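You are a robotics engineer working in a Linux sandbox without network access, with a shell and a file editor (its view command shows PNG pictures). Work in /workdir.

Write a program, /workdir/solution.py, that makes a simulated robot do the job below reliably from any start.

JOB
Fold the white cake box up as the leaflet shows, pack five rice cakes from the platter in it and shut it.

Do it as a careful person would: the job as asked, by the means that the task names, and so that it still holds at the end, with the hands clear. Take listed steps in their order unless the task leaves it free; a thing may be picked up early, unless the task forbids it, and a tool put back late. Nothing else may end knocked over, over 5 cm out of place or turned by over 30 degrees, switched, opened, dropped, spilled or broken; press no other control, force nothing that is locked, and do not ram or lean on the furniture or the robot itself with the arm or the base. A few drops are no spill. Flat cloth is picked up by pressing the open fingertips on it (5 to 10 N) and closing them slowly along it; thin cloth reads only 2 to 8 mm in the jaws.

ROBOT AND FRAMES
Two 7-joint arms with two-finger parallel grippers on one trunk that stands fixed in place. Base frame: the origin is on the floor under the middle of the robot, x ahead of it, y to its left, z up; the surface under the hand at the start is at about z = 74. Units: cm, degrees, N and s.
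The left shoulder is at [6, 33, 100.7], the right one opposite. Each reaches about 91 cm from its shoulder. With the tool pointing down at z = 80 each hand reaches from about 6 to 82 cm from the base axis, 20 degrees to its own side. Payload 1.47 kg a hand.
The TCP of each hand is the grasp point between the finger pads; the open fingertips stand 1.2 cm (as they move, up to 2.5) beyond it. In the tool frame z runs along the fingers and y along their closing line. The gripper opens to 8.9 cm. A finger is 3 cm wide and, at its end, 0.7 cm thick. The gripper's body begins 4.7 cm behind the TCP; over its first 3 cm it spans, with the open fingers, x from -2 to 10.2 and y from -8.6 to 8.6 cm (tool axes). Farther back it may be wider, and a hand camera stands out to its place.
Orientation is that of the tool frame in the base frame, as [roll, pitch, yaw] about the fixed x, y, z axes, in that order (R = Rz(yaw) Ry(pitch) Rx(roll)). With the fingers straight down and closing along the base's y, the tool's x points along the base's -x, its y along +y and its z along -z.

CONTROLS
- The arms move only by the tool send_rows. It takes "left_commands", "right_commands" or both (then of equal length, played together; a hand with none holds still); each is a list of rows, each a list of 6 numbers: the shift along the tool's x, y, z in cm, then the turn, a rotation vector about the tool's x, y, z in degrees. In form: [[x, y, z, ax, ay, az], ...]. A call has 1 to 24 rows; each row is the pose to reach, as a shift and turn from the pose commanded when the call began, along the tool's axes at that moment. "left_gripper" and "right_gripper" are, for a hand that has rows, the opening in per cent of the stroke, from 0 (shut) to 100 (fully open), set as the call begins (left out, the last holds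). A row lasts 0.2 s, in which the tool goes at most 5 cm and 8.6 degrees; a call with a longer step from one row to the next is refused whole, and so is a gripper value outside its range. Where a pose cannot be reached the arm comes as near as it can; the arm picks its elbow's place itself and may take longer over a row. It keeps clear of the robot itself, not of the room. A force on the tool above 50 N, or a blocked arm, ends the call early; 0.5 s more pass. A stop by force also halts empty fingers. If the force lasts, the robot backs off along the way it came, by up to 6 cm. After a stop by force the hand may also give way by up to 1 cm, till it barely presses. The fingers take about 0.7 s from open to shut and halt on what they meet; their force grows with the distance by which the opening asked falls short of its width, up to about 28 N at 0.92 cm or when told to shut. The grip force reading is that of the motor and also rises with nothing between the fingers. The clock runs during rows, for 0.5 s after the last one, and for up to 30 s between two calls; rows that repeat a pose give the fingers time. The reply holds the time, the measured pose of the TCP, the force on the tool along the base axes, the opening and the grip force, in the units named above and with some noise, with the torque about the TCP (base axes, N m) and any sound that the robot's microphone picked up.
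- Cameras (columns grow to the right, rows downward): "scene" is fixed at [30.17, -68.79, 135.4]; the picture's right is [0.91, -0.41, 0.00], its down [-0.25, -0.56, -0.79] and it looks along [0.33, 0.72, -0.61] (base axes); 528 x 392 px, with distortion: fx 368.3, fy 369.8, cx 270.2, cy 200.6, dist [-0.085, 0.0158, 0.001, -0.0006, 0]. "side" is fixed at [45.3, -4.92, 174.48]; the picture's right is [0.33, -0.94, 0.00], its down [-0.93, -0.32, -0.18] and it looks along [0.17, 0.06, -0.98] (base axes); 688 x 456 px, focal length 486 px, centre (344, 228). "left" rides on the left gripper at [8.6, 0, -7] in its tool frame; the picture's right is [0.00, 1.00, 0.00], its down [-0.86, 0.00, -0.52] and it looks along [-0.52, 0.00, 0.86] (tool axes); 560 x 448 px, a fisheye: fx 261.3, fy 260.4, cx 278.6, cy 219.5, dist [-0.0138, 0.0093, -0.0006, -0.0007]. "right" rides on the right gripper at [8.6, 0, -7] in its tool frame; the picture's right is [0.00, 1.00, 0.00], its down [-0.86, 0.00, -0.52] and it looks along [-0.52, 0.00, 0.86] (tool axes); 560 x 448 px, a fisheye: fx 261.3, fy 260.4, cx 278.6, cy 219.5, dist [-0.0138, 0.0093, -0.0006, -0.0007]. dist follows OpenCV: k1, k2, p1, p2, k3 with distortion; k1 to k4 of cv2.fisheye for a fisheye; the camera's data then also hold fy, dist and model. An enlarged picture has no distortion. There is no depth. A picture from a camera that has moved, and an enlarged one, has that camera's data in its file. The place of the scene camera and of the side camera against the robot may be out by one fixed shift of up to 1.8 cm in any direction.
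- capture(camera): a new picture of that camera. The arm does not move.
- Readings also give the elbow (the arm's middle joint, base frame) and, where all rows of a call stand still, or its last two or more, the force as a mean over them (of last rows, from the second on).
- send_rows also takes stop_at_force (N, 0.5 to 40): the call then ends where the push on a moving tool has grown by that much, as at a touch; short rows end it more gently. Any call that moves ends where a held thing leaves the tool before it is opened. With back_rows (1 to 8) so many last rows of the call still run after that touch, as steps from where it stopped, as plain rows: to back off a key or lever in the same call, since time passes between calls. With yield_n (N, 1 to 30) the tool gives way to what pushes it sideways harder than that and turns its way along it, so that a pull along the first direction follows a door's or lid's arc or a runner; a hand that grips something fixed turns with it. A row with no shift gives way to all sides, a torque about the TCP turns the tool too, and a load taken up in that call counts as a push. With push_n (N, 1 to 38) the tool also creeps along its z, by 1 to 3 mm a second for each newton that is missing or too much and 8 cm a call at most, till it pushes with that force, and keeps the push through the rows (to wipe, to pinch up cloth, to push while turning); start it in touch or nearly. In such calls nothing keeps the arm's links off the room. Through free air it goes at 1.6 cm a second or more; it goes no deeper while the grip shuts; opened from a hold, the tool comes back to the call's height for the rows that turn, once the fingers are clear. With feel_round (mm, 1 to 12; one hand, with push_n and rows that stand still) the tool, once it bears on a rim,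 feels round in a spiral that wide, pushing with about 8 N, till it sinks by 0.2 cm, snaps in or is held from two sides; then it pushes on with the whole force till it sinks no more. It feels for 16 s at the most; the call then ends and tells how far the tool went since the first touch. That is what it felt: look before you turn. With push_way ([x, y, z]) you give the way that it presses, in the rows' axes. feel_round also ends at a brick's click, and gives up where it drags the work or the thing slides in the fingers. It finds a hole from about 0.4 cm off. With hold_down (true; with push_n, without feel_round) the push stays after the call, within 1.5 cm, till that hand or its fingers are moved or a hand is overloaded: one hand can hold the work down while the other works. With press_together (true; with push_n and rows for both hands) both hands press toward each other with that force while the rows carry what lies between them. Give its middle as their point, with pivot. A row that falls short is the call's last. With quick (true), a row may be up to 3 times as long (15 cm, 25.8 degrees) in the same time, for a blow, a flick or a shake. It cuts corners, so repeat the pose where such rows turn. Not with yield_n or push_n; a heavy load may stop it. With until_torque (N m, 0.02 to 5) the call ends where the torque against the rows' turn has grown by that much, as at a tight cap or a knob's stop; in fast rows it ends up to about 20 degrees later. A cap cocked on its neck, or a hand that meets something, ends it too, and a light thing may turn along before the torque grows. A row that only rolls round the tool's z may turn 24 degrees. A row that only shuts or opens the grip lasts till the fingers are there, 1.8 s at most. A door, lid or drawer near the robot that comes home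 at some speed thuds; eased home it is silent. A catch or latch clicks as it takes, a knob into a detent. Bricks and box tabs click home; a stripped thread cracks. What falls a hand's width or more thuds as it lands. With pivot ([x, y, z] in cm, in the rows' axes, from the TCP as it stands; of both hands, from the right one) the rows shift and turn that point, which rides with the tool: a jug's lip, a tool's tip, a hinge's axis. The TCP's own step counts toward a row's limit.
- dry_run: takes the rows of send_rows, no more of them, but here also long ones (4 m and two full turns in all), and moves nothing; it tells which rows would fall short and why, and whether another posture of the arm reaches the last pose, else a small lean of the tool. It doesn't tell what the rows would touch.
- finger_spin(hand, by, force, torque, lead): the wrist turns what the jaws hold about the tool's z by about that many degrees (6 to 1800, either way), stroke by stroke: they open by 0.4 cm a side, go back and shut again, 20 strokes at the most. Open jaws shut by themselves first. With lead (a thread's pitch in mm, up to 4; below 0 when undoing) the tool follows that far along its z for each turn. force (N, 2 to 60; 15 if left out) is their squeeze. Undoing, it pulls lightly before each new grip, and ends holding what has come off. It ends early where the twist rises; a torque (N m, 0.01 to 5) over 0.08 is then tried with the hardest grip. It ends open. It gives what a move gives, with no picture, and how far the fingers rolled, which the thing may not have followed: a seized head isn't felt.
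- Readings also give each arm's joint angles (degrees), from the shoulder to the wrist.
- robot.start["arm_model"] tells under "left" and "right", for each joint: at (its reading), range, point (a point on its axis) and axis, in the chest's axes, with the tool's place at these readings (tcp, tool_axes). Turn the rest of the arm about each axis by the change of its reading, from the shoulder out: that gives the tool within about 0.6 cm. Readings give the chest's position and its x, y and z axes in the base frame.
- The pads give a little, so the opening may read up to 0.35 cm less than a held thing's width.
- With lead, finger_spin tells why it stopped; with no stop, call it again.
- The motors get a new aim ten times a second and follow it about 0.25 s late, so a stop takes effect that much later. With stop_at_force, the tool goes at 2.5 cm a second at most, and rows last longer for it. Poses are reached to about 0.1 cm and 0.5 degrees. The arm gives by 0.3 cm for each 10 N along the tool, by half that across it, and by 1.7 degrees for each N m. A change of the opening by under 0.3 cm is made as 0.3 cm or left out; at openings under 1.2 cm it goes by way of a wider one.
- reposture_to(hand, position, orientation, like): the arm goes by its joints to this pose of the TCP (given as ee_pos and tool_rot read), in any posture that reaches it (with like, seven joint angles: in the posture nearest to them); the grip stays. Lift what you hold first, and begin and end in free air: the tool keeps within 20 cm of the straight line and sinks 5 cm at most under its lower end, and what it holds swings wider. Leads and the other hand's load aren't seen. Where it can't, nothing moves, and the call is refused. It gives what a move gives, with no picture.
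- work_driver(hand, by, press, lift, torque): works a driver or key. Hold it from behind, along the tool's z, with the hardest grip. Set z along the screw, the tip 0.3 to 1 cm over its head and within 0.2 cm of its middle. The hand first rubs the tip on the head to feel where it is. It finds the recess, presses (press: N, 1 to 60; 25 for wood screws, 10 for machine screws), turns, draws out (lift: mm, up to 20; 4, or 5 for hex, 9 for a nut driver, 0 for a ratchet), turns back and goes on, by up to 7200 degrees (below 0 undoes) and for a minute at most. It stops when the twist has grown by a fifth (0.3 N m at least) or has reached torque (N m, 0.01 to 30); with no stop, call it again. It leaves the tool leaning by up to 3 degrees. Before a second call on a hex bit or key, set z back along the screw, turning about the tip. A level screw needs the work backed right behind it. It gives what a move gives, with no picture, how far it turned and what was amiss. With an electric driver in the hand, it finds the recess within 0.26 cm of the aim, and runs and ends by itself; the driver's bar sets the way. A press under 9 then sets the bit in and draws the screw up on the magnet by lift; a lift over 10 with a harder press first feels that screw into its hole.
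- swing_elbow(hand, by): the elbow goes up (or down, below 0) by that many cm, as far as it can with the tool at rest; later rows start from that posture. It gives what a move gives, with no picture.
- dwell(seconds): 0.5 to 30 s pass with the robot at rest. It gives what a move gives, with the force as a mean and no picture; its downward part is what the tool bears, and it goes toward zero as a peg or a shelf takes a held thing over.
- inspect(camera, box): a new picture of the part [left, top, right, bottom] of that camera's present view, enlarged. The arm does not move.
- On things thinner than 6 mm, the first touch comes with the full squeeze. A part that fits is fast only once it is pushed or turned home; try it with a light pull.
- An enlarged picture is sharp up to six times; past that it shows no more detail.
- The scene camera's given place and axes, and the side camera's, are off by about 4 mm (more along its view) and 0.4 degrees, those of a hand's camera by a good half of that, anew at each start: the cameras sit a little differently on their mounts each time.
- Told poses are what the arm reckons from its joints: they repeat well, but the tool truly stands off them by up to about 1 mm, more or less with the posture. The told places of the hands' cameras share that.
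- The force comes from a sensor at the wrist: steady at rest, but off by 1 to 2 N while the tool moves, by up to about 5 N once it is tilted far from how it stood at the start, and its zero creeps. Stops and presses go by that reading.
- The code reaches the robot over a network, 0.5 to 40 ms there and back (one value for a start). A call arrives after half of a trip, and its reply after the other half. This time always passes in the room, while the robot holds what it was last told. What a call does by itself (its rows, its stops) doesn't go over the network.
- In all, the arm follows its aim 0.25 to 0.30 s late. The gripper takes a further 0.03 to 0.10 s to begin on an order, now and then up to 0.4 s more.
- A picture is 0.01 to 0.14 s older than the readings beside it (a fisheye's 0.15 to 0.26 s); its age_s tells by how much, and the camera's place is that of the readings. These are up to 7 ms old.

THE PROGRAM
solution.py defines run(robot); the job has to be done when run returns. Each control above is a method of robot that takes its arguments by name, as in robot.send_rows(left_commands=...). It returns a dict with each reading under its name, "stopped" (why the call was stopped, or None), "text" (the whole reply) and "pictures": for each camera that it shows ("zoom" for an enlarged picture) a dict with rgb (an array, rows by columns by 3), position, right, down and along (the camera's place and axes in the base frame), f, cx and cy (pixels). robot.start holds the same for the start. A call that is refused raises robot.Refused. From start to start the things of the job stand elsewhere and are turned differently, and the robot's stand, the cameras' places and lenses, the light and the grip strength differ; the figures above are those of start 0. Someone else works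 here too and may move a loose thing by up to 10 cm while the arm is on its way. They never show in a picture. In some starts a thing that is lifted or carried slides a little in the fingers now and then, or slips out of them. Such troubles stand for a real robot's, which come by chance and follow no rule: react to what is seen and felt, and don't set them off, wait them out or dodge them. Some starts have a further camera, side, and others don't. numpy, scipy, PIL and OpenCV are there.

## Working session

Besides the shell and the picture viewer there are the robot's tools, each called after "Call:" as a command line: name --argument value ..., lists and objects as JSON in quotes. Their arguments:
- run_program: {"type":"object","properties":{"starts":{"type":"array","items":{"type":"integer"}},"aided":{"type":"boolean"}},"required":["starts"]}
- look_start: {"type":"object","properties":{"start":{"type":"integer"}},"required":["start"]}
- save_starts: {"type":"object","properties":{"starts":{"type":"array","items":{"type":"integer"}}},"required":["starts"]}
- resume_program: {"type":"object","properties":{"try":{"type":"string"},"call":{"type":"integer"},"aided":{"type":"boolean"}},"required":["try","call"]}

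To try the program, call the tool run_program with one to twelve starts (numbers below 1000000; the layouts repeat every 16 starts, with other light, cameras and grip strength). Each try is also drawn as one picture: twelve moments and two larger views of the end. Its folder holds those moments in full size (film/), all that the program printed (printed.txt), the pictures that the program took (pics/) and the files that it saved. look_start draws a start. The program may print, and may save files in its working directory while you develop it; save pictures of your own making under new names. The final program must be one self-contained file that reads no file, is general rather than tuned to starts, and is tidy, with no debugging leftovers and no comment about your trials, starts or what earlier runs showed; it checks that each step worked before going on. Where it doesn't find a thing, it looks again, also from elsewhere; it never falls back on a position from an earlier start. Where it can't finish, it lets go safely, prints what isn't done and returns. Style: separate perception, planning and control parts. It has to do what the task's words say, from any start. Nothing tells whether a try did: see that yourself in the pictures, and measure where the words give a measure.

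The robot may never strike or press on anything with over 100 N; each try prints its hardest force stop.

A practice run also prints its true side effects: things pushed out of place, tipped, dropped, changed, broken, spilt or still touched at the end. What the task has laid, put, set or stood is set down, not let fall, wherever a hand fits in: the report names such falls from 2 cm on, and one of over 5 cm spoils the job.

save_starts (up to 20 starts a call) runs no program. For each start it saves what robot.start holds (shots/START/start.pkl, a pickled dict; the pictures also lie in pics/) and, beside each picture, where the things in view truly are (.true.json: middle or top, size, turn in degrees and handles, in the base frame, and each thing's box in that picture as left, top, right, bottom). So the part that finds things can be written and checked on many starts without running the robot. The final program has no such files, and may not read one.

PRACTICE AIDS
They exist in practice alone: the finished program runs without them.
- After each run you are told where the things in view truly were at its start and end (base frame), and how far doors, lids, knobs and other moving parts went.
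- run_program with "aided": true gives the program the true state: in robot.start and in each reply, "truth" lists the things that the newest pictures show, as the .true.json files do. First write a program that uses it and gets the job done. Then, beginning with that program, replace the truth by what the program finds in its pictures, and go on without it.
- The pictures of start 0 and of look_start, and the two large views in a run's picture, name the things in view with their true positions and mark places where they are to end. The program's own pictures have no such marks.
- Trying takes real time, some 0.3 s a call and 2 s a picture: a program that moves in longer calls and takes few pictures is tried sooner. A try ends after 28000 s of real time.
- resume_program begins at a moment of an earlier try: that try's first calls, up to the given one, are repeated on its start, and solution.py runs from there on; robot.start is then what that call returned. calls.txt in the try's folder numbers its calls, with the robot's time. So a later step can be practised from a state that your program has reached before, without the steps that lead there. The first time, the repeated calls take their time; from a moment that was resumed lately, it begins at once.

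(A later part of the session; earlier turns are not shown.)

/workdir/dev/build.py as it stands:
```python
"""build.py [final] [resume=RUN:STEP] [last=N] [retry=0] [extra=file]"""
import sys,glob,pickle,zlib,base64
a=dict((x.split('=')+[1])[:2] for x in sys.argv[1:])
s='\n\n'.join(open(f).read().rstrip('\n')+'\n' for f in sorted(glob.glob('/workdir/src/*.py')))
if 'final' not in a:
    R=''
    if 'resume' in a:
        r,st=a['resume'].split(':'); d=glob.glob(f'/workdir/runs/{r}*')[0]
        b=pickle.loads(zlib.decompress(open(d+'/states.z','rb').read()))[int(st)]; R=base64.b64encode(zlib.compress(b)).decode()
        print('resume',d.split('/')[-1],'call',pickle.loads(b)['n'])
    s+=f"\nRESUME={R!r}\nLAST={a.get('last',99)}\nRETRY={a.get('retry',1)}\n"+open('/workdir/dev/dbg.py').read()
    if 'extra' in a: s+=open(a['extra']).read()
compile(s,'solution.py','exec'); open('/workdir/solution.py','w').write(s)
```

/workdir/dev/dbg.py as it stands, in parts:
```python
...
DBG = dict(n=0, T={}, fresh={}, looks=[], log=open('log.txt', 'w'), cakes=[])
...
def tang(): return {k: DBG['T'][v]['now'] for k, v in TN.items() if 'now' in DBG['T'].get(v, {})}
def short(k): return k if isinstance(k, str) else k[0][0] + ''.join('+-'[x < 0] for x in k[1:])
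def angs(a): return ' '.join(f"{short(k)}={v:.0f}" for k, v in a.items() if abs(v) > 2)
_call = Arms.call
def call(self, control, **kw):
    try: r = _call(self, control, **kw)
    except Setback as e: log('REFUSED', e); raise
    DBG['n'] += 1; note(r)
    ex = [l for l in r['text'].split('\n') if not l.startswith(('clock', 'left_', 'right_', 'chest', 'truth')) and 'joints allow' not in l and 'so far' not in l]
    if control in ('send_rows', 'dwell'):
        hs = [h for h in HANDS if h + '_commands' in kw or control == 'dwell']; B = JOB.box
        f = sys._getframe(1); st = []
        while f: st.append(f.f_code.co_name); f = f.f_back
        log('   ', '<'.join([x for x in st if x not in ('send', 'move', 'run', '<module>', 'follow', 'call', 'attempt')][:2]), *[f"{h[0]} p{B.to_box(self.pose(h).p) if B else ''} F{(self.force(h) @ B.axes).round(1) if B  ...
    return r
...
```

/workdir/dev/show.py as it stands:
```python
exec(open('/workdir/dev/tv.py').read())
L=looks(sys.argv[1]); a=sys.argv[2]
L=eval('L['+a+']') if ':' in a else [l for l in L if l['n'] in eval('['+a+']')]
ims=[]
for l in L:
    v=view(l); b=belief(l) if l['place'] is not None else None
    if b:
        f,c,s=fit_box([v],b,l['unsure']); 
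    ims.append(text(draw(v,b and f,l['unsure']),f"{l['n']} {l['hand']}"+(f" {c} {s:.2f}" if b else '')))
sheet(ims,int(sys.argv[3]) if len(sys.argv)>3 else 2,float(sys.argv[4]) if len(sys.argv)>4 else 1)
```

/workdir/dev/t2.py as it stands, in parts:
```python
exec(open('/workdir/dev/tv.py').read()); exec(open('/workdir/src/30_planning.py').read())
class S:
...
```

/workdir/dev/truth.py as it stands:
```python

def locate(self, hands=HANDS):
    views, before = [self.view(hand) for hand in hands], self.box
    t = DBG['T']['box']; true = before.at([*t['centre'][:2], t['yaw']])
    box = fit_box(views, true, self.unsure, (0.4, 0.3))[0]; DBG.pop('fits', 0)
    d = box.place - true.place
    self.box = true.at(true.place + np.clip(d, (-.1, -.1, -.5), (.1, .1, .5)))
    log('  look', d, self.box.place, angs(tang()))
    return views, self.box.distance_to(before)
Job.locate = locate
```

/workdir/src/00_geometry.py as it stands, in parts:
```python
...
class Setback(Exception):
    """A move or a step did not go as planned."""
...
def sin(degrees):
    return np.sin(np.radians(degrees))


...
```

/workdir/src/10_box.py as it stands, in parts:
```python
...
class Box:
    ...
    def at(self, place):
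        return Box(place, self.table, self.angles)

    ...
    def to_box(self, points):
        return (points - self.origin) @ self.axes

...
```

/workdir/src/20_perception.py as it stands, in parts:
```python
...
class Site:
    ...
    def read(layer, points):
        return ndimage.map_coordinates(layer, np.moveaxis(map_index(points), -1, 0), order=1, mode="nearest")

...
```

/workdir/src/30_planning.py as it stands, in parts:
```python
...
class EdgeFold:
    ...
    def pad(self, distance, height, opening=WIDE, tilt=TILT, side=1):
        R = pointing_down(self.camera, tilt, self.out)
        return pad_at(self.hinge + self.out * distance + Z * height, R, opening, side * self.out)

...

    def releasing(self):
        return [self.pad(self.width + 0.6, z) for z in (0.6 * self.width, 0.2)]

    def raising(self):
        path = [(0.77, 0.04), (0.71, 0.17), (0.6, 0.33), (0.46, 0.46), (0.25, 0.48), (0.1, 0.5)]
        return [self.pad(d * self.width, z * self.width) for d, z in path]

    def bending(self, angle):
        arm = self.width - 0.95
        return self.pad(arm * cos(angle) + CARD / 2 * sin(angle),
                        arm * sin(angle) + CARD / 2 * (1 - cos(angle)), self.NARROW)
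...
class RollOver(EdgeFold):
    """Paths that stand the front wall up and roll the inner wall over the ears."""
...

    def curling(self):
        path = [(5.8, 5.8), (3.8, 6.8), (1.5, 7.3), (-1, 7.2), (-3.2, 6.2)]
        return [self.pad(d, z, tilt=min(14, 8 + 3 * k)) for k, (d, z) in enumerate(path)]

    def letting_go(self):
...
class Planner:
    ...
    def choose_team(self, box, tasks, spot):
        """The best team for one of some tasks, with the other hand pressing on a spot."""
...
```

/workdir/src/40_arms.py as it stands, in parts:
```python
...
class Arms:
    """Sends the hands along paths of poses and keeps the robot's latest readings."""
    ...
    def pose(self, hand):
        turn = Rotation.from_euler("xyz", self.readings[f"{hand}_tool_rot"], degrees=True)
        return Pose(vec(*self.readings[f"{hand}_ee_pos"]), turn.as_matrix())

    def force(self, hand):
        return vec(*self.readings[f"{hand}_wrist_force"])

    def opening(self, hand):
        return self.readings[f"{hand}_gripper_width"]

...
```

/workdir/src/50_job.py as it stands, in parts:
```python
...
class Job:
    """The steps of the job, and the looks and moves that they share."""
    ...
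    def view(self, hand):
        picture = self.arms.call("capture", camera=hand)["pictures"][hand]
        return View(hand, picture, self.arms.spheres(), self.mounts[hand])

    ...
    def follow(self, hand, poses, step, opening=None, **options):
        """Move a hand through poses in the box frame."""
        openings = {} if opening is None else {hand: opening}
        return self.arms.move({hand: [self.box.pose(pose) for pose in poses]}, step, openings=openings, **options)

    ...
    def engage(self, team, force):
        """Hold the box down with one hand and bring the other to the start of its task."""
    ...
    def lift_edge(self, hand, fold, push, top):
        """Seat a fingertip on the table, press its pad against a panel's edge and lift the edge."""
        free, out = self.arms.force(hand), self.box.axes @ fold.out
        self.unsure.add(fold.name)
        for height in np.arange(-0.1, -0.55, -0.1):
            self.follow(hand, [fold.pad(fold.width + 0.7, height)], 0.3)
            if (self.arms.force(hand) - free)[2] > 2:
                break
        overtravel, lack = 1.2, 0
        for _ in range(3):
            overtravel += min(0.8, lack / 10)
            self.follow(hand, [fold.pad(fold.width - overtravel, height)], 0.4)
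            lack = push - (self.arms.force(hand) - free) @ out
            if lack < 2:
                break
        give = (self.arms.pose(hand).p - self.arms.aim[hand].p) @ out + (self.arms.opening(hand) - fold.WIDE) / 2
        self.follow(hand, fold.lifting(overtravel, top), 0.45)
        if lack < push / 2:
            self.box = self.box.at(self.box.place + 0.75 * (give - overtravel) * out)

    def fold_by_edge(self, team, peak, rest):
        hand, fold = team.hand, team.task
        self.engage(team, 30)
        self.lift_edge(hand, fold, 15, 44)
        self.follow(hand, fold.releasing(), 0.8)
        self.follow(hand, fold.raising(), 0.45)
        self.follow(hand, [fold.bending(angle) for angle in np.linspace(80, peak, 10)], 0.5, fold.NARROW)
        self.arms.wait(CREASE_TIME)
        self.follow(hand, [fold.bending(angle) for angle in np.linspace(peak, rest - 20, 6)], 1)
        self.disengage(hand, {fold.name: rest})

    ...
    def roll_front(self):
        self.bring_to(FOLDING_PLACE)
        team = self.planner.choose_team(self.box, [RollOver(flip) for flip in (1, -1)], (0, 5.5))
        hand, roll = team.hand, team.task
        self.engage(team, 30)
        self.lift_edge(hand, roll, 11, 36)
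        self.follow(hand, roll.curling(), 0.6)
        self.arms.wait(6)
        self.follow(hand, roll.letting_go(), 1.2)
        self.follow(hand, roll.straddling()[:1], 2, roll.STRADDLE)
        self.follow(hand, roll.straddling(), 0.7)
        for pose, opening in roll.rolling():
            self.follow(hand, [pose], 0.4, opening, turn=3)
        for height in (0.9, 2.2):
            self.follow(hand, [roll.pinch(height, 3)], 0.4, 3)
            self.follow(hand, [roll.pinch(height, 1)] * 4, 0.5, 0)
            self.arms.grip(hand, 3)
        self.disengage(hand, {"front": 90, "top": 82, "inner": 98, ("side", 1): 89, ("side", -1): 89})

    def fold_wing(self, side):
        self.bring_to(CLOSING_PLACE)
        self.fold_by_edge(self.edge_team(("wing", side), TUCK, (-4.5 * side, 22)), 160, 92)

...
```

```bash
cd /workdir; grep "=== done" runs/046*/log.txt | cut -c1-200; awk '/=== step 7/,/=== step 8/' runs/046*/log.txt | cut -c1-150 | head -28; for r in 031 032; do cut -c1-160 runs/${r}*/printed.txt | head -8; done; grep -n -A14 "^def front" runs/032*/solution.py | tail -5 | cut -c1-300
```

```text
[122] === done 4 err [-0.1 -0.1 -0.2] true [47.2, -12.4, 74.1] 165.0 tilt 0 s+=81 e+-=87 s-=80 e--=85 clicks 0
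[142] === done 5 err [ 0.1 -0.1  0. ] true [47.4, -12.5, 74.2] 165.0 tilt 0 s+=81 e++=88 e+-=86 s-=80 e--=85 clicks 0
[161] === done 6 err [ 0.  -0.1 -0.3] true [47.5, -12.7, 74.2] 165.0 tilt 0 s+=81 e++=88 e+-=86 s-=81 e-+=87 e--=85 clicks 0
[195] === done 7 err [-0.1 -0.1  0.1] true [47.7, -12.7, 74.1] 165.0 tilt 0 top=3 s+=81 e++=88 e+-=86 s-=81 e-+=87 e--=85 clicks 0
[234] === done 8 err [-0.1 -0.1  0.5] true [47.4, -3.1, 74.2] 165.0 tilt 0 top=4 s+=81 w+=87 e++=88 e+-=86 s-=80 e-+=87 e--=85 clicks 0
[261] === done 9 err [ 0.  -0.1 -0.4] true [47.4, -3.4, 74.2] 165.0 tilt 0 top=4 s+=81 w+=87 e++=88 e+-=86 s-=80 w-=89 e-+=87 e--=85 clicks 0
[289] === done 10 err [-0.1 -0.1 -0.1] true [47.9, -3.6, 74.2] 164.0 tilt 0 top=4 flap=64 s+=81 w+=87 e++=88 e+-=86 s-=80 w-=89 e-+=87 e--=85 clicks 0
[309] === done 11 err [-0.1 -0.1 -0.1] true [48.2, -2.3, 74.1] 164.0 tilt 0 top=6 flap=64 s+=81 w+=87 e++=87 e+-=86 s-=80 w-=89 e-+=87 e--=84 clicks 0
[328] === done 12 err [-0.1 -0.1  0.5] true [51.5, 9.9, 74.1] 165.0 tilt 0 top=6 back=10 flap=64 s+=81 w+=87 e++=87 e+-=86 s-=80 w-=89 e-+=87 e--=84 clicks 0
[161] === step 7 roll the front wall over the ears
[161]   team left front 0.9
[161]   route gap 2.8 [('left', 6), ('right', 15)]
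[162]     travel<go_to l p[ -0.01 -16.8   10.17] F[-0.2 -0.1 -0.3] w6.04/0.1 
[163]     travel<go_to r p[-0.1   9.25  9.37] F[-0.  -0.2  0.3] w0.0/22.4 
[165]   look [-0.02 -0.28 -0.51] [ 47.48 -12.8  164.5 ] s+=81 e++=88 e+-=86 s-=81 e-+=87 e--=85
[166]     descend<engage r p[0.03 9.18 9.36] F[-0.  -0.2  0.2] w0.0/22.1 
[167]     feel<descend r p[0.05 6.   3.21] F[-0.2 -0.1  0.2] w0.0/23.4 
[168]     press<engage r p[-0.    6.05  2.28] F[ 9.9  4.7 30.7] w0.0/22.5 
[170]   look [ 0.04 -0.27 -0.35] [ 47.54 -12.8  164.65] s+=81 e++=88 e+-=86 s-=81 e-+=87 e--=85
[171]     descend<engage l p[  0.05 -16.8   10.2 ] F[-0.5 -0.4 -0.3] w6.04/0.0 
[172]     feel<descend l p[  0.06 -16.18   3.11] F[-0.2 -0.7 -0.1] w6.04/0.1 
[173]     lift_edge<roll_front l p[  0.01 -16.13   2.25] F[-0.4 -0.   0. ] w6.04/0.1 
[174]     lift_edge<roll_front l p[  0.07 -16.11   2.2 ] F[-0.9 -0.5  3.1] w6.04/0.3 
[175]     lift_edge<roll_front l p[ -0.03 -15.29   2.11] F[  0.7 -12.7   3.7] w6.28/7.0 
[176]     lift_edge<roll_front l p[  0.03 -12.3    8.34] F[-0.4 -0.5 -0.3] w6.04/0.1 
[177]     roll_front<_run_code l p[ 0.11 -2.56  8.91] F[-0.1 -0.4 -0.4] w6.04/0.0 
[178]     wait<roll_front l p[ 0.12 -2.57  8.92] F[-0.1 -0.4 -0.4] w6.04/0.0 r p[-0.18  5.96  2.28] F[ 5.7  2.8 30.2] w0.0/22.6 
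[179]     roll_front<_run_code l p[  0.06 -18.78  12.18] F[-0.7 -0.3 -0.5] w6.04/0.1 
[180]     roll_front<_run_code l p[ -0.03 -18.14   7.35] F[-0.9 -0.6 -0.1] w4.72/0.0 
[181]     roll_front<_run_code l p[ 0.05 -8.12  7.09] F[-0.5 -0.4 -0.5] w4.72/0.0 
[182]     roll_front<_run_code l p[ 0.03 -7.47  6.41] F[-0.3 -0.4 -0.4] w4.72/0.0 
[183]     roll_front<_run_code l p[-0.   -7.23  5.75] F[-0.5 -0.2 -0.4] w4.24/0.2 
[184]     roll_front<_run_code l p[-0.01 -7.09  5.21] F[-0.4 -0.4 -0.3] w3.52/0.1 
[185]     roll_front<_run_code l p[ 0.04 -7.09  4.83] F[-0.6 -0.4 -0.5] w2.83/0.1 
[186]     roll_front<_run_code l p[ 0.01 -6.8   3.38] F[-0.6 -0.5  0. ] w2.83/0.1 
[187]     roll_front<_run_code l p[-0.   -7.72  3.34] F[-0.4 -0.3  0.1] w0.0/20.4 
[188]     grip<roll_front l p[ 0.04 -7.72  3.36] F[-0.4 -0.2 -0.1] w3.0/0.0 
plan 0.5 left -1 (27, 90, 90)
  push 12.4 N give 0.98 shift -0.22 [-0.1  0. ]
[11] lifted [-0.6 -4.9  1.2] inner wall=13 wall top=15 front wall=22 box [46.7, -12.9, 74.1] -180.0 tilt 0
[12] rest [-0.3 -0.2 -0.3] inner wall=-1 wall top=-2 front wall=4 box [46.8, -12.9, 74.1] -180.0 tilt 0
[14] up [-0.6 -0.3 -0.3] inner wall=-1 wall top=-2 front wall=4 box [46.8, -12.9, 74.1] -180.0 tilt 0
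[17] over [-0.2 -0.1 -0.1] inner wall=-1 wall top=-2 front wall=4 right side=81 left side=82 box [46.9, -12.9, 74.1] -180.0 tilt 0
[18] rest [-0.6  0.   0. ] inner wall=-1 wall top=-2 front wall=4 box [46.9, -12.9, 74.1] -180.0 tilt 0
[20] rest [-0.4 -0.2 -0.3] inner wall=-1 wall top=-2 front wall=4 box [46.9, -12.9, 74.1] -180.0 tilt 0
plan 0.5 left -1 (27, 90, 90)
  push 12.5 N give 0.92 shift -0.28 [-0.1  0. ]
[11] lifted [-0.3 -0.3  0.1] inner wall=-2 wall top=4 front wall=0 box [46.7, -12.9, 74.1] -180.0 tilt 0
[12] rest [-0.  -0.1  0. ] inner wall=-2 wall top=4 front wall=0 box [46.7, -12.9, 74.1] -180.0 tilt 0
[14] up [-0.5 -2.6  0. ] inner wall=13 wall top=65 front wall=20 box [46.8, -13.0, 74.1] -180.0 tilt 0
[17] over [ 0.1 -1.3  2.5] inner wall=10 wall top=85 front wall=69 right side=82 left side=82 box [46.9, -13.0, 74.1] -180.0 tilt 0
[18] rest [-0.4 -0.2 -0.4] inner wall=2 wall top=49 front wall=38 box [46.9, -13.0, 74.1] -180.0 tilt 0
[20] rest [-0.5 -0.2 -0.4] inner wall=2 wall top=49 front wall=38 box [46.9, -13.0, 74.1] -180.0 tilt 0
313-    travel(b,grip={h:6,o:0},**{h:Q(11.2,1),o:hp}); press(b,o)
314-    b.pic(h); b.boxframe(); lift(b,h,Q,out,10.15,N=11,top=36,curl=lambda a:(4.82*A(*cs(a))+.66*A(*cs(a*1.66))+4.67*A(*cs(a*2.25)),a*2.25)); b.pic(h); show(b,h,'lifted',*FR)
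315-    P=padpose(b,out,X*c,6,14)
316-    b.go(step=1,**{h:[Q(8,8),Q(11,6),Q(11,.4)]}); show(b,h,'rest',*FR)
317-    b.go(step=.8,**{h:[Q(*k) for k in((9.4,.4),(8.8,2),(7.6,4),(5.8,5.8),(3.8,6.9))]}); b.pic(h); show(b,h,'up',*FR)
```

```bash
cd /workdir; cat > dev/x1.py <<'E'
exec(open('/dev/null').read())
def fr(): a=tang(); return '%5.1f %5.1f %5.1f'%(a['front'],a['top'],a['inner'])
def roll_front(self):
    team = self.planner.choose_team(self.box, [RollOver(flip) for flip in (1, -1)], (0, 5.5))
    hand, fold = team.hand, team.task; A=self.arms
    self.engage(team, 30); self.view(hand)
    def st(tag):
        p=self.box.to_box(A.pose(hand).p-self.box.pose(fold.pad(0,0)).p+self.box.origin)
        print(tag,'d %.2f z %.2f'%(-p[1],p[2]),(A.force(hand)@self.box.axes).round(1)[1:],A.opening(hand),fr())
    free = A.force(hand)
    for height in np.arange(-0.1, -0.55, -0.1):
        self.follow(hand, [fold.pad(fold.width + 0.7, height)], 0.3)
        if (A.force(hand) - free)[2] > 2: break
    st('seat'); self.follow(hand, [fold.pad(fold.width - 1.2, height)], 0.4); st('push')
    for z in (0.05,0.2,.4,.6,.9,1.2,1.6,2,2.5,3,4,5):
        self.follow(hand, [fold.pad(np.sqrt(fold.width**2-z*z) - 1.2, z)], 0.4); st(z)
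        if abs((A.force(hand)@self.box.axes)[1])<1: break
    raise Setback('end')
Job.roll_front=roll_front
E
cat dev/truth.py dev/x1.py | grep -v dev/null > /tmp/x.py; python3 dev/build.py resume=046:7 extra=/tmp/x.py
```

```text
resume 046_start7 call 161
```

Call:
resume_program --try "046_start7" --call 161 --aided true

```text
start 7: the program ran to its end; ended at 366 s after 28 calls; force stops 0; side effects: cake box is still touched; cake box inner is still touched; picture: runs/047_start7/film.png
truly, at the start (base frame, cm): white cake box middle [56.7, -8.0, 74.1], turned -169.0 degrees; rice cake middle [51.6, 15.8, 76.1], turned -143.0 degrees; white cake box inside top [56.7, -8.1, 74.3], turned -169.0 degrees; rice cake middle [47.1, 22.6, 76.1], turned 150.0 degrees; rice cake middle [52.2, 28.9, 76.1], turned 83.0 degrees; rice cake middle [59.8, 26.1, 76.1], turned 16.0 degrees; rice cake middle [59.4, 18.0, 76.1], turned -76.0 degrees; platter middle [54.0, 22.3, 74.5], turned -164.0 degrees; white cake box right side middle [45.8, -10.0, 74.1], turned to -0.0 degrees (shut 90.0, open 0.0); white cake box right front ear middle [43.8, 0.6, 74.1], turned to -0.0 degrees (shut 90.0, open 0.0); white cake box inner wall middle [53.7, 7.8, 74.1], turned to -0.0 degrees (shut 90.0, open 0.0); white cake box right back ear middle [47.8, -20.3, 74.1], turned to 0.0 degrees (shut 90.0, open 0.0); white cake box wall top middle [54.2, 5.1, 74.1], turned to -0.0 degrees (shut 90.0, open 0.0); white cake box front wall middle [54.7, 2.4, 74.1], turned to -0.0 degrees (shut 90.0, open 0.0); white cake box back wall middle [58.6, -18.4, 74.1], turned to -0.0 degrees (shut 90.0, open 0.0); white cake box right lid wing middle [50.7, -30.4,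 74.1], turned to 0.0 degrees (shut 90.0, open 0.0)
truly, at the end (base frame, cm): white cake box middle [47.7, -12.7, 74.1], turned 165.0 degrees; rice cake middle [51.6, 15.8, 76.1], turned -143.0 degrees; white cake box inside top [47.7, -12.9, 74.3], turned 165.0 degrees; rice cake middle [47.1, 22.6, 76.1], turned 150.0 degrees; rice cake middle [52.2, 28.9, 76.1], turned 83.0 degrees; rice cake middle [59.8, 26.1, 76.1], turned 16.0 degrees; rice cake middle [59.4, 18.0, 76.1], turned -76.0 degrees; white cake box inner wall middle [51.6, 1.8, 77.7], turned to 13.1 degrees (shut 90.0, open 0.0); white cake box back wall middle [45.0, -22.9, 74.1], turned to 0.2 degrees (shut 90.0, open 0.0); white cake box wall top middle [51.1, -0.1, 75.8], turned to 14.4 degrees (shut 90.0, open 0.0); white cake box right back ear middle [39.5, -18.7, 76.9], turned to 87.6 degrees (shut 90.0, open 0.0); white cake box left back ear middle [51.8, -22.0, 76.9], turned to 87.3 degrees (shut 90.0, open 0.0); white cake box front wall middle [50.4, -2.6, 74.9], turned to 18.2 degrees (shut 90.0, open 0.0); white cake box left front ear middle [55.8, -6.5, 77.0], turned to 84.7 degrees (shut 90.0, open 0.0); white cake box right front ear middle [43.9, -3.4, 77.0], turned to 86.4 degrees (shut 90.0, open 0.0); white cake box left side middle [56.5, -15.0, 76.5], turned to 80.7 degrees (shut 90.0, open 0.0)
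truly, parts that move: white cake box right side turns from 90 (shut) to 0 (open) degrees: -0 at the start, -0 to 89.4 on the way, 80.9 at the end; white cake box right front ear turns from 90 (shut) to 0 (open) degrees: -0 at the start, -0 to 86.7 on the way, 86.4 at the end; white cake box inner wall turns from 90 (shut) to 0 (open) degrees: -0 at the start, -0 to 13.1 on the way, 13.1 at the end; white cake box right back ear turns from 90 (shut) to 0 (open) degrees: 0 at the start, -0.9 to 147.5 on the way, 87.6 at the end; white cake box wall top turns from 90 (shut) to 0 (open) degrees: -0 at the start, -0 to 14.4 on the way, 14.4 at the end; white cake box front wall turns from 90 (shut) to 0 (open) degrees: -0 at the start, -0 to 18.2 on the way, 18.2 at the end; white cake box back wall turns from 90 (shut) to 0 (open) degrees: -0 at the start, -0 to 0.2 on the way, 0.2 at the end; white cake box right lid wing turns from 90 (shut) to 0 (open) degrees: 0 at the start, 0 to 0 on the way, 0 at the end
seat d 10.84 z -0.18 [-0.6  3.5] 6.08   0.2  -0.0  -0.0
push d 9.90 z -0.25 [-11.4   5.1] 6.28   0.2  -0.0  -0.0
0.05 d 9.92 z -0.13 [-10.4   0. ] 6.2   0.6   0.1   0.0
0.2 d 9.90 z -0.01 [-10.3   0. ] 6.2   1.0   0.4   0.3
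0.4 d 9.88 z 0.22 [-10.1   0.3] 6.2   1.4   1.3   1.1
0.6 d 9.87 z 0.43 [-10.    0.2] 6.2   1.9   2.2   2.0
0.9 d 9.84 z 0.71 [-9.8  0.2] 6.2   2.4   3.3   3.0
1.2 d 9.75 z 1.05 [-10.    0.5] 6.2   3.0   4.6   4.3
1.6 d 9.70 z 1.42 [-9.7  0.8] 6.2   3.8   6.2   5.8
2 d 9.56 z 1.88 [-9.3  1.1] 6.2   5.0   7.6   7.1
2.5 d 9.40 z 2.37 [-8.9  1.3] 6.2   7.0   8.8   8.2
3 d 9.21 z 2.95 [-8.3  1.2] 6.2   9.0  10.3   9.6
4 d 8.73 z 3.91 [-7.7  1.5] 6.16  12.4  13.4  12.3
5 d 8.18 z 4.94 [-6.7  1.6] 6.16  18.2  14.4  13.1
step 7 roll the front wall over the ears call 189 Setback('end')
calls 189 real 18 s clicks 0 front=18 top=14 inner=13 s+=81 e++=88 e+-=86 s-=81 e-+=87 e--=85
```

```bash
cd /workdir; cat > dev/x1.py <<'E'
def edge():
    a=tang(); f,t,i=a['front'],a['top'],a['inner']; return 4.82*sin(f)+.66*sin(f+t)+4.67*sin(f+t+i)
def roll_front(self):
    team = self.planner.choose_team(self.box, [RollOver(flip) for flip in (1, -1)], (0, 5.5))
    hand, fold = team.hand, team.task; A=self.arms
    self.engage(team, 30); self.view(hand)
    def st():
        p=self.box.to_box(A.pose(hand).p-self.box.pose(fold.pad(0,0)).p+self.box.origin)
        return '| z %.2f e %.2f F%s'%(p[2],edge()-p[2],(A.force(hand)@self.box.axes).round(1)[1:])
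    for height,over,step,first in [(-.2,1.2,.45,.2),(-.2,1.2,.45,.2),(-.2,1.2,.15,.2),(-.1,1.2,.45,.2),(-.2,.8,.45,.2),(-.2,1.6,.45,.2),(-.4,1.2,.45,.2),(-.2,1.2,.9,.9),(0,1.2,.45,.2),(-.2,.5,.45,.2),(-.2,1.2,.45,.2),(-.2,1.2,.45,.2)]:
        self.follow(hand, [fold.pad(fold.width + 0.7, height)], 0.3); o=[st()]
        self.follow(hand, [fold.pad(fold.width - over, height)], 0.4); o.append(st())
        self.follow(hand, [fold.pad(fold.width - over, first),fold.pad(fold.width - over-.01, .63),fold.pad(fold.width - over-.05, 1.07)], step); o.append(st())
        print(height,over,step,*o)
        self.follow(hand, [fold.pad(fold.width + 0.7, .5)], 0.5)
    raise Setback('end')
Job.roll_front=roll_front
E
cat dev/truth.py dev/x1.py > /tmp/x.py; python3 dev/build.py resume=046:7 extra=/tmp/x.py
```

```text
resume 046_start7 call 161
```

Call:
resume_program --try "046_start7" --call 161 --aided true

```text
start 7: the program ran to its end; ended at 418 s after 60 calls; force stops 0; side effects: cake box is still touched; picture: runs/048_start7/film.png
truly, at the start (base frame, cm): white cake box middle [56.7, -8.0, 74.1], turned -169.0 degrees; rice cake middle [51.6, 15.8, 76.1], turned -143.0 degrees; white cake box inside top [56.7, -8.1, 74.3], turned -169.0 degrees; rice cake middle [47.1, 22.6, 76.1], turned 150.0 degrees; rice cake middle [52.2, 28.9, 76.1], turned 83.0 degrees; rice cake middle [59.8, 26.1, 76.1], turned 16.0 degrees; rice cake middle [59.4, 18.0, 76.1], turned -76.0 degrees; platter middle [54.0, 22.3, 74.5], turned -164.0 degrees; white cake box right side middle [45.8, -10.0, 74.1], turned to -0.0 degrees (shut 90.0, open 0.0); white cake box right front ear middle [43.8, 0.6, 74.1], turned to -0.0 degrees (shut 90.0, open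 0.0); white cake box inner wall middle [53.7, 7.8, 74.1], turned to -0.0 degrees (shut 90.0, open 0.0); white cake box right back ear middle [47.8, -20.3, 74.1], turned to 0.0 degrees (shut 90.0, open 0.0); white cake box wall top middle [54.2, 5.1, 74.1], turned to -0.0 degrees (shut 90.0, open 0.0); white cake box front wall middle [54.7, 2.4, 74.1], turned to -0.0 degrees (shut 90.0, open 0.0); white cake box back wall middle [58.6, -18.4, 74.1], turned to -0.0 degrees (shut 90.0, open 0.0); white cake box right lid wing middle [50.7, -30.4, 74.1], turned to 0.0 degrees (shut 90.0, open 0.0)
truly, at the end (base frame, cm): white cake box middle [47.9, -12.8, 74.1], turned 165.0 degrees; rice cake middle [51.6, 15.8, 76.1], turned -143.0 degrees; white cake box inside top [47.9, -13.0, 74.3], turned 165.0 degrees; rice cake middle [47.1, 22.6, 76.1], turned 150.0 degrees; rice cake middle [52.2, 28.9, 76.1], turned 83.0 degrees; rice cake middle [59.8, 26.1, 76.1], turned 16.0 degrees; rice cake middle [59.4, 18.0, 76.1], turned -76.0 degrees; white cake box inner wall middle [52.1, 2.6, 74.3], turned to 1.2 degrees (shut 90.0, open 0.0); white cake box wall top middle [51.4, 0.0, 74.2], turned to 1.1 degrees (shut 90.0, open 0.0); white cake box back wall middle [45.1, -23.0, 74.2], turned to 0.3 degrees (shut 90.0, open 0.0); white cake box front wall middle [50.7, -2.6, 74.2], turned to 0.6 degrees (shut 90.0, open 0.0); white cake box right back ear middle [39.7, -18.8, 76.9], turned to 87.6 degrees (shut 90.0, open 0.0); white cake box left back ear middle [52.0, -22.2, 76.9], turned to 87.3 degrees (shut 90.0, open 0.0); white cake box right front ear middle [44.1, -3.5, 77.0], turned to 86.4 degrees (shut 90.0, open 0.0); white cake box left front ear middle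 [56.0, -6.7, 77.0], turned to 84.7 degrees (shut 90.0, open 0.0); white cake box right side middle [39.2, -10.5, 76.5], turned to 80.9 degrees (shut 90.0, open 0.0)
truly, parts that move: white cake box right side turns from 90 (shut) to 0 (open) degrees: -0 at the start, -0 to 81 on the way, 80.9 at the end; white cake box right front ear turns from 90 (shut) to 0 (open) degrees: -0 at the start, -0 to 86.5 on the way, 86.4 at the end; white cake box inner wall turns from 90 (shut) to 0 (open) degrees: -0 at the start, -0 to 4.4 on the way, 1.2 at the end; white cake box right back ear turns from 90 (shut) to 0 (open) degrees: 0 at the start, 0 to 87.6 on the way, 87.6 at the end; white cake box wall top turns from 90 (shut) to 0 (open) degrees: -0 at the start, -0 to 4.6 on the way, 1.1 at the end; white cake box front wall turns from 90 (shut) to 0 (open) degrees: -0 at the start, -0 to 5.4 on the way, 0.6 at the end; white cake box back wall turns from 90 (shut) to 0 (open) degrees: -0 at the start, -0 to 0.3 on the way, 0.3 at the end; white cake box right lid wing turns from 90 (shut) to 0 (open) degrees: 0 at the start, 0 to 0 on the way, 0 at the end
-0.2 1.2 0.45 | z -0.13 e 0.18 F[0.2 1.4] | z -0.24 e 0.28 F[-12.4   3.1] | z 0.90 e 0.29 F[-11.1   0.7]
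-0.2 1.2 0.45 | z -0.18 e 0.49 F[-0.7  2.6] | z -0.24 e 0.55 F[-12.1   3.9] | z 0.76 e 0.55 F[-11.4   0.6]
-0.2 1.2 0.15 | z -0.15 e 0.46 F[-0.4  1.5] | z -0.26 e 0.55 F[-12.1   3.9] | z 0.86 e 0.53 F[-11.3   0.8]
-0.1 1.2 0.45 | z -0.14 e 0.42 F[-0.1  0.6] | z -0.24 e 0.50 F[-11.2   1.8] | z 0.87 e 0.51 F[-11.2   0.3]
-0.2 0.8 0.45 | z -0.15 e 0.45 F[0.1 2. ] | z -0.22 e 0.50 F[-7.8  3.4] | z 0.82 e 0.51 F[-7.2  0.1]
-0.2 1.6 0.45 | z -0.14 e 0.43 F[-0.4  2.7] | z -0.29 e 0.55 F[-15.5   3. ] | z 0.80 e 0.53 F[-14.8   1.2]
-0.4 1.2 0.45 | z -0.19 e 0.48 F[-0.7  4.4] | z -0.25 e 0.52 F[-10.8   6.7] | z 0.92 e 0.53 F[-10.3   0.8]
-0.2 1.2 0.9 | z -0.16 e 0.43 F[-0.3  3. ] | z -0.25 e 0.52 F[-11.9   3.5] | z 0.81 e 0.52 F[-10.6   0.5]
0 1.2 0.45 | z -0.13 e 0.40 F[-0.2  0.2] | z -0.22 e 0.39 F[-11.4   0.7] | z 0.79 e 0.42 F[-10.6   0.5]
-0.2 0.5 0.45 | z -0.16 e 0.47 F[-0.7  3. ] | z -0.18 e 0.49 F[-4.5  1.3] | z 0.90 e 0.49 F[-3.8 -0.1]
-0.2 1.2 0.45 | z -0.16 e 0.39 F[-0.3  2.4] | z -0.26 e 0.50 F[-11.5   4.4] | z 0.81 e 0.47 F[-10.7   0.1]
-0.2 1.2 0.45 | z -0.19 e 0.50 F[-0.3  3.5] | z -0.25 e 0.54 F[-10.8   4.5] | z 0.81 e 0.54 F[-10.2   0.6]
step 7 roll the front wall over the ears call 221 Setback('end')
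calls 221 real 47 s clicks 0 s+=81 e++=88 e+-=86 s-=81 e-+=87 e--=85
```

```bash
cd /workdir; python3 - <<'E'
p='/workdir/src/30_planning.py'; s=open(p).read()
s=s.replace('''    def curling(self):
        path = [(5.8, 5.8), (3.8, 6.8), (1.5, 7.3), (-1, 7.2), (-3.2, 6.2)]
        return [self.pad(d, z, tilt=min(14, 8 + 3 * k)) for k, (d, z) in enumerate(path)]
''','''    def releasing(self):
        return [self.pad(d, z) for d, z in ((9.5, 1.5), (10.9, 1.1), (10.9, 0))]

    def raising(self):
        return [self.pad(d, z) for d, z in ((9.2, 0), (8.7, 2), (7.6, 4))]

    def curling(self):
        path = [(5.8, 5.8), (3.8, 6.8), (1.5, 7.3), (-1, 7.2), (-3.2, 6.2)]
        return [self.pad(d, z, tilt=min(14, 8 + 3 * k)) for k, (d, z) in enumerate(path)]
''')
open(p,'w').write(s)
p='/workdir/src/50_job.py'; s=open(p).read()
s=s.replace('''        self.lift_edge(hand, roll, 11, 36)
''','''        self.lift_edge(hand, roll, 11, 16)
''')
s=s.replace('''            self.box = self.box.at(self.box.place + 0.75 * (give - overtravel) * out)
''','''            self.box = self.box.at(self.box.place + 0.75 * (give - overtravel) * out)
        self.follow(hand, fold.releasing(), 0.8)
        self.follow(hand, fold.raising(), 0.45)
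''')
s=s.replace('''        self.lift_edge(hand, fold, 15, 44)
        self.follow(hand, fold.releasing(), 0.8)
        self.follow(hand, fold.raising(), 0.45)
''','''        self.lift_edge(hand, fold, 15, 44)
''')
s=s.replace("160, 92)","165, 92)")
open(p,'w').write(s)
p='/workdir/dev/dbg.py'; s=open(p).read()
s=s.replace("""'!! ' + ' | '.join(ex)[:200] if ex else '')""","""chg(), '!! ' + ' | '.join(ex)[:200] if ex else '')""")
s=s.replace("_call = Arms.call","""def chg():
    a = tang(); o = DBG.get('old', {}); DBG['old'] = {k: v if abs(v - o.get(k, 0)) > 1.5 else o.get(k, 0) for k, v in a.items()}
    return ' '.join(f"{short(k)}={v:.0f}" for k, v in a.items() if abs(v - o.get(k, 0)) > 1.5)
_call = Arms.call""")
open(p,'w').write(s)
E
python3 dev/build.py resume=046:7 extra=dev/truth.py; awk '/=== step 8/,/=== step 10/' runs/046*/log.txt | grep -A3 "wait<" | cut -c1-170
```

```text
resume 046_start7 call 161
[229]     wait<fold_by_edge l p[ 4.35 22.08  4.33] F[ 0.  -0.5  4.3] w2.52/0.0 r p[-4.47 21.91  2.86] F[-0.7  2.9 29.8] w0.0/21.8 
[230]     fold_by_edge<fold_wing l p[ 8.3  22.03  5.59] F[-0.5 -0.3  0.1] w2.52/0.3 
[231]     withdraw<disengage l p[ 8.71 22.02 12.51] F[-0.3 -0.4 -0.2] w2.52/0.1 
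[232]     withdraw<disengage r p[-6.28 21.97  8.06] F[-0.5  0.2  0.3] w0.0/22.7 
--
[256]     wait<fold_by_edge l p[ 4.26 22.21  2.95] F[ 5.9 -6.8 29. ] w0.0/22.0 r p[-4.54 22.    4.16] F[-0.3  0.3  4.2] w2.52/0.1 
[257]     fold_by_edge<fold_wing r p[-8.18 22.06  5.57] F[-0.3 -0.1  0.4] w2.52/0.0 
[258]     withdraw<disengage r p[-8.65 22.02 12.56] F[-0.2 -0.1  0.4] w2.52/0.0 
[259]     withdraw<disengage l p[ 7.   21.79  7.25] F[-0.5 -0.2  0.1] w0.0/21.1 
```

Call:
resume_program --try "046_start7" --call 161 --aided true

```text
start 7: the program ran to its end; ended at 670 s after 176 calls; force stops 0; side effects: cake platter was pushed out of place; picture: runs/049_start7/film.png
truly, at the start (base frame, cm): white cake box middle [56.7, -8.0, 74.1], turned -169.0 degrees; rice cake middle [51.6, 15.8, 76.1], turned -143.0 degrees; white cake box inside top [56.7, -8.1, 74.3], turned -169.0 degrees; rice cake middle [47.1, 22.6, 76.1], turned 150.0 degrees; rice cake middle [52.2, 28.9, 76.1], turned 83.0 degrees; rice cake middle [59.8, 26.1, 76.1], turned 16.0 degrees; rice cake middle [59.4, 18.0, 76.1], turned -76.0 degrees; platter middle [54.0, 22.3, 74.5], turned -164.0 degrees; white cake box right side middle [45.8, -10.0, 74.1], turned to -0.0 degrees (shut 90.0, open 0.0); white cake box right front ear middle [43.8, 0.6, 74.1], turned to -0.0 degrees (shut 90.0, open 0.0); white cake box inner wall middle [53.7, 7.8, 74.1], turned to -0.0 degrees (shut 90.0, open 0.0); white cake box right back ear middle [47.8, -20.3, 74.1], turned to 0.0 degrees (shut 90.0, open 0.0); white cake box wall top middle [54.2, 5.1, 74.1], turned to -0.0 degrees (shut 90.0, open 0.0); white cake box front wall middle [54.7, 2.4, 74.1], turned to -0.0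 degrees (shut 90.0, open 0.0); white cake box back wall middle [58.6, -18.4, 74.1], turned to -0.0 degrees (shut 90.0, open 0.0); white cake box right lid wing middle [50.7, -30.4, 74.1], turned to 0.0 degrees (shut 90.0, open 0.0)
truly, at the end (base frame, cm): white cake box middle [51.4, 9.8, 74.1], turned 165.0 degrees; rice cake middle [55.9, 32.6, 76.1], turned -148.0 degrees; white cake box inside top [51.4, 9.6, 74.3], turned 165.0 degrees; rice cake middle [51.9, 39.6, 76.1], turned 146.0 degrees; rice cake middle [57.4, 45.3, 76.1], turned 79.0 degrees; rice cake middle [64.7, 41.8, 76.1], turned 12.0 degrees; rice cake middle [63.7, 33.9, 76.1], turned -82.0 degrees; platter middle [58.7, 38.6, 74.5], turned -169.0 degrees; white cake box inner wall middle [55.6, 25.2, 74.3], turned to 0.8 degrees (shut 90.0, open 0.0); white cake box wall top middle [54.9, 22.6, 74.2], turned to 0.7 degrees (shut 90.0, open 0.0); white cake box right front ear middle [47.6, 19.2, 77.0], turned to 86.0 degrees (shut 90.0, open 0.0); white cake box front wall middle [54.2, 20.0, 74.2], turned to 0.4 degrees (shut 90.0, open 0.0); white cake box left front ear middle [59.5, 16.0, 77.0], turned to 84.2 degrees (shut 90.0, open 0.0); white cake box right side middle [42.7, 12.2, 76.5], turned to 80.8 degrees (shut 90.0, open 0.0); white cake box lid flap middle [43.9, -17.9, 78.5], turned to 64.5 degrees (shut 90.0, open 0.0); white cake box left side middle [60.2, 7.4, 76.5], turned to 80.3 degrees (shut 90.0, open 0.0)
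truly, parts that move: white cake box right side turns from 90 (shut) to 0 (open) degrees: -0 at the start, -0 to 89.8 on the way, 80.8 at the end; white cake box right front ear turns from 90 (shut) to 0 (open) degrees: -0 at the start, -0 to 86.5 on the way, 86 at the end; white cake box inner wall turns from 90 (shut) to 0 (open) degrees: -0 at the start, -0 to 10.1 on the way, 0.8 at the end; white cake box right back ear turns from 90 (shut) to 0 (open) degrees: 0 at the start, 0 to 87.6 on the way, 87.2 at the end; white cake box wall top turns from 90 (shut) to 0 (open) degrees: -0 at the start, -0 to 10.8 on the way, 0.7 at the end; white cake box front wall turns from 90 (shut) to 0 (open) degrees: -0 at the start, -0 to 7.8 on the way, 0.4 at the end; white cake box back wall turns from 90 (shut) to 0 (open) degrees: -0 at the start, -0.2 to 28.9 on the way, 6.4 at the end; white cake box right lid wing turns from 90 (shut) to 0 (open) degrees: 0 at the start, 0 to 152.9 on the way, 90.9 at the end
step 13 pack a cake call 337 Setback('the cake has moved')
calls 337 real 188 s clicks 0 back=6 flap=64 s+=81 w+=91 e++=87 e+-=86 s-=80 w-=93 e-+=87 e--=84
```

```bash
cd /workdir; awk '/=== step 7/,/=== step 8/' runs/049*/log.txt | cut -c1-150 | sed -n 11,22p; awk '/=== step 11/,/=== step 13/' runs/049*/log.txt | cut -c1-150 | grep -v travel | sed -n 4,40p; python3 dev/show.py 049 169,170 2
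```

```text
[171]     descend<engage l p[  0.06 -16.75  10.18] F[-0.5 -0.1 -0.3] w6.04/0.1  
[172]     feel<descend l p[  0.01 -16.21   3.24] F[-0.1 -0.2 -0.1] w6.04/0.0  
[173]     lift_edge<roll_front l p[  0.05 -16.21   2.3 ] F[-0.5 -0.1 -0.1] w6.04/0.2  
[174]     lift_edge<roll_front l p[  0.05 -16.18   2.22] F[-0.5 -0.1  0.1] w6.04/0.2  
[175]     lift_edge<roll_front l p[  0.04 -16.16   2.2 ] F[-0.6 -0.3  3.1] w6.04/0.3  
[176]     lift_edge<roll_front l p[ -0.07 -15.22   2.1 ] F[  1.5 -12.1   5.5] w6.28/7.3  
[177]     lift_edge<roll_front l p[ -0.09 -14.59   5.12] F[-0.3 -9.3  1.8] w6.2/4.9 front=8 top=11 inner=10 
[178]     lift_edge<roll_front l p[ -0.   -16.19   2.47] F[ 0.  -0.4 -0.1] w6.04/0.1 front=0 top=1 inner=1 
[179]     lift_edge<roll_front l p[ -0.03 -12.87   6.42] F[-0.5 -0.2  0. ] w6.04/0.2  
[180]     roll_front<_run_code l p[ 0.02 -2.52  8.99] F[-0.4 -0.4 -0.2] w6.04/0.1  
[181]     wait<roll_front l p[ 0.04 -2.54  9.  ] F[-0.4 -0.5 -0.2] w6.04/0.1 r p[-0.2   5.97  2.27] F[ 4.4  2.9 29.2] w0.0/22.7  
[182]     roll_front<_run_code l p[  0.02 -18.69  12.37] F[-0.5 -0.4 -0.5] w6.04/0.2  
[296]     descend<engage l p[ -0.09 -11.57  14.27] F[-0.1 -0.3 -0.4] w0.0/22.6  
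[297]     feel<descend l p[-0.04 -8.38  7.91] F[-0.3 -0.7 -0.4] w0.0/22.3  
[298]     press<engage l p[-0.05 -8.38  5.  ] F[-0.4 -0.3 -0.3] w0.0/22.3  
[300]   look [-0.28 -0.23 -0.07] [ 47.6   -3.4  163.93] flap=64 s+=81 w+=91 e++=88 e+-=86 s-=80 w-=93 e-+=87 e--=85
[301]     descend<engage r p[ 0.01 29.3  10.81] F[-0.3  0.1  0.4] w5.49/0.1  
[302]     feel<descend r p[-0.09 29.26  3.83] F[-0.2  0.   0.5] w5.49/0.0  
[303]     lift_lid<_run_code r p[-0.03 29.    4.01] F[-0.1  0.2  0.6] w0.29/25.1 flap=80 
[304]     lift_lid<_run_code r p[ 0.02 18.97 20.4 ] F[-0.1  2.5  1. ] w0.29/24.6 front=8 lid=14 flap=58 
[305]     wait<lift_lid l p[-0.04 -8.34  3.48] F[-0.3 -0.5  0. ] w0.0/22.6 r p[ 0.01 18.96 20.39] F[-0.4  2.   0.9] w0.29/24.9  
[306]     lift_lid<_run_code r p[-0.01 25.49 14.13] F[-0.4 -0.1 -0.1] w0.29/24.8 front=3 lid=5 flap=68 
[307]     grip<lift_lid r p[ 0.01 25.5  14.14] F[-0.4  0.1  0.3] w3.0/0.0 front=1 lid=-1 flap=64 
[308]     withdraw<disengage r p[ 0.03 25.34 21.08] F[-0.3 -0.1  0.3] w3.0/0.0  
[309]     withdraw<disengage l p[  0.   -10.84   9.92] F[-0.6 -0.2 -0.4] w0.0/22.4  
[311]   look [-0.17 -0.51 -1.02] [ 48.1  -2.3 163.5] flap=64 s+=81 w+=91 e++=87 e+-=86 s-=80 w-=93 e-+=87 e--=84
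[311] === done 11 err [-0.1 -0.1 -0.5] true [48.2, -2.2, 74.1] 164.0 tilt 0 flap=64 s+=81 w+=91 e++=87 e+-=86 s-=80 w-=93 e-+=87 e--=84 clicks 0
[311] === step 12 raise the lid
[311]   route gap 4.1 [('left', 2), ('right', 13)]
[315]   look [-0.27 -0.27 -0.51] [ 48.1  -2.3 163.5] flap=64 s+=81 w+=91 e++=87 e+-=86 s-=80 w-=93 e-+=87 e--=84
[316]     descend<engage l p[ -0.02 -11.5   14.26] F[-0.  -0.3  0. ] w0.0/22.4  
[317]     feel<descend l p[ 0.   -8.32  7.97] F[-0.4 -0.4 -0.1] w0.0/22.4  
[318]     press<engage l p[-0.01 -8.27  4.94] F[-0.1 -0.2  0. ] w0.0/22.8  
[320]   look [-0.12 -1.13 -1.75] [ 48.1  -2.3 163.5] flap=64 s+=81 w+=91 e++=87 e+-=86 s-=80 w-=93 e-+=87 e--=84
[321]     descend<engage r p[-0.04 39.54  9.09] F[0.1 0.  0.4] w0.0/22.4  
[322]     feel<descend r p[-0.03 34.15  4.6 ] F[-0.1  0.1  0.2] w0.0/23.0  
[323]     raise_lid<_run_code r p[-0.1  14.21 18.63] F[0.1 1.1 0.4] w0.0/22.4 back=25 lid=13 flap=85 
[324]     raise_lid<_run_code r p[-0.08 10.61 16.61] F[0.3 2.  1.4] w0.0/22.1 back=29 flap=93 
[325]     wait<raise_lid l p[-0.03 -8.33  3.51] F[-0.3 -0.5 -0.5] w0.0/22.6 r p[-0.08 10.65 16.58] F[0.1 1.6 0.8] w0.0/22.9  
[326]     raise_lid<_run_code r p[-0.06 26.59 11.12] F[-0.1  0.1  0.3] w0.0/22.9 back=6 flap=64 
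[327]     withdraw<disengage r p[-0.08 30.8  16.13] F[-0.1 -0.   0.3] w0.0/22.8 lid=1 
[328]     withdraw<disengage l p[  0.   -10.86   9.92] F[-0.5 -0.2 -0.2] w0.0/22.6  
[330]   look [-0.17 -0.25 -0.05] [ 51.3    9.7  164.95] back=6 flap=64 s+=81 w+=91 e++=87 e+-=86 s-=80 w-=93 e-+=87 e--=84
[330] === done 12 err [-0.1 -0.1 -0. ] true [51.4, 9.8, 74.1] 165.0 tilt 0 back=6 flap=64 s+=81 w+=91 e++=87 e+-=86 s-=80 w-=93 e-+=87 e--=84 clicks 0
[330] === step 13 pack a cake
```

View /workdir/pics/m.png

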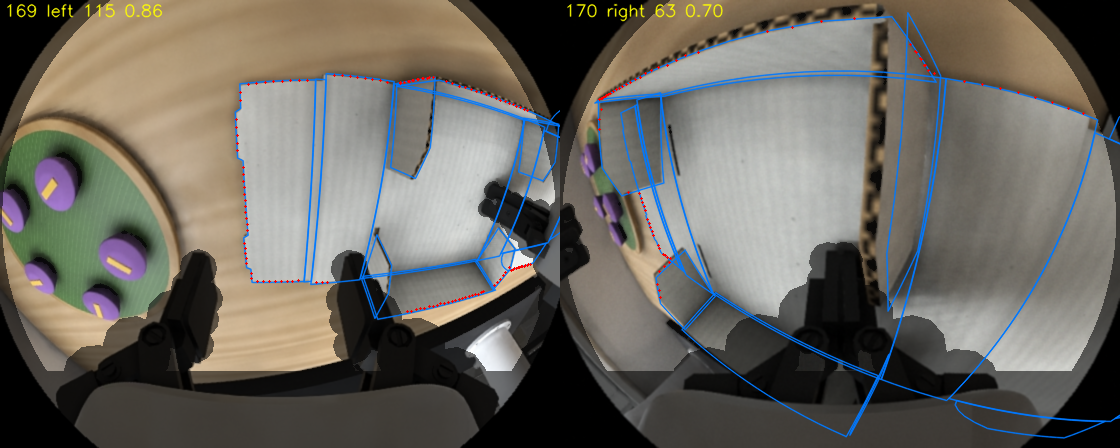

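```bash
cd /workdir; cut -c1-170 runs/032*/printed.txt | sed -n 8,20p
```

```text
[20] rest [-0.5 -0.2 -0.4] inner wall=2 wall top=49 front wall=38 box [46.9, -13.0, 74.1] -180.0 tilt 0
[21] again [ 0.3 -1.6  1. ] inner wall=5 wall top=71 front wall=85 box [46.9, -13.0, 74.1] -180.0 tilt 0
[23] a=0 w=4.76 [-0.2 -1.5  3. ] inner wall=7 wall top=71 front wall=92 right side=84 left side=82 box [46.9, -13.0, 74.1] -180.0 tilt 0
  !25 stopped in row 3 (left hand): the held thing left the tool; the commanded pose is now the measured one
[27] a=20 w=4.12 [-1.3 -0.7  2.6] inner wall=9 wall top=92 front wall=91 right side=90 left side=82 box [46.9, -13.0, 74.1] -180.0 tilt 0
[29] a=40 w=3.48 [ 0.6 -2.4  7.3] inner wall=20 wall top=98 front wall=91 right side=90 left side=82 box [46.9, -13.0, 74.1] -180.0 tilt 0
[32] a=55 w=2.60 [ 2.  -4.8 10.4] inner wall=41 wall top=98 front wall=91 right side=90 left side=82 box [46.9, -13.0, 74.1] -180.0 tilt 0
  !33 stopped in row 2 (left hand): the held thing left the tool; the commanded pose is now the measured one
[35] a=68 w=2.27 [-0.8  1.4  2.7] inner wall=56 wall top=98 front wall=90 right side=90 left side=82 box [46.9, -13.0, 74.1] -180.0 tilt 0
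[37] a=79 w=2.00 [0.4 1.  6.3] inner wall=63 wall top=96 front wall=89 right side=90 left side=82 box [46.9, -13.0, 74.1] -180.0 tilt 0
[39] a=90 w=1.96 [-0.4  3.4  7.1] inner wall=67 wall top=93 front wall=89 right side=90 left side=82 box [46.9, -13.0, 74.1] -180.0 tilt 0
[43] end [-0.3 -0.2  0. ] inner wall=35 wall top=56 front wall=51 left lid wing=1 left front ear=87 right back ear=88 left back ear=87 right side=81 left side=82 right fr
46 inner wall=35 wall top=56 front wall=51 left lid wing=1 left front ear=87 right back ear=88 left back ear=87 right side=81 left side=82 right front ear=88 box [46.8, -
```

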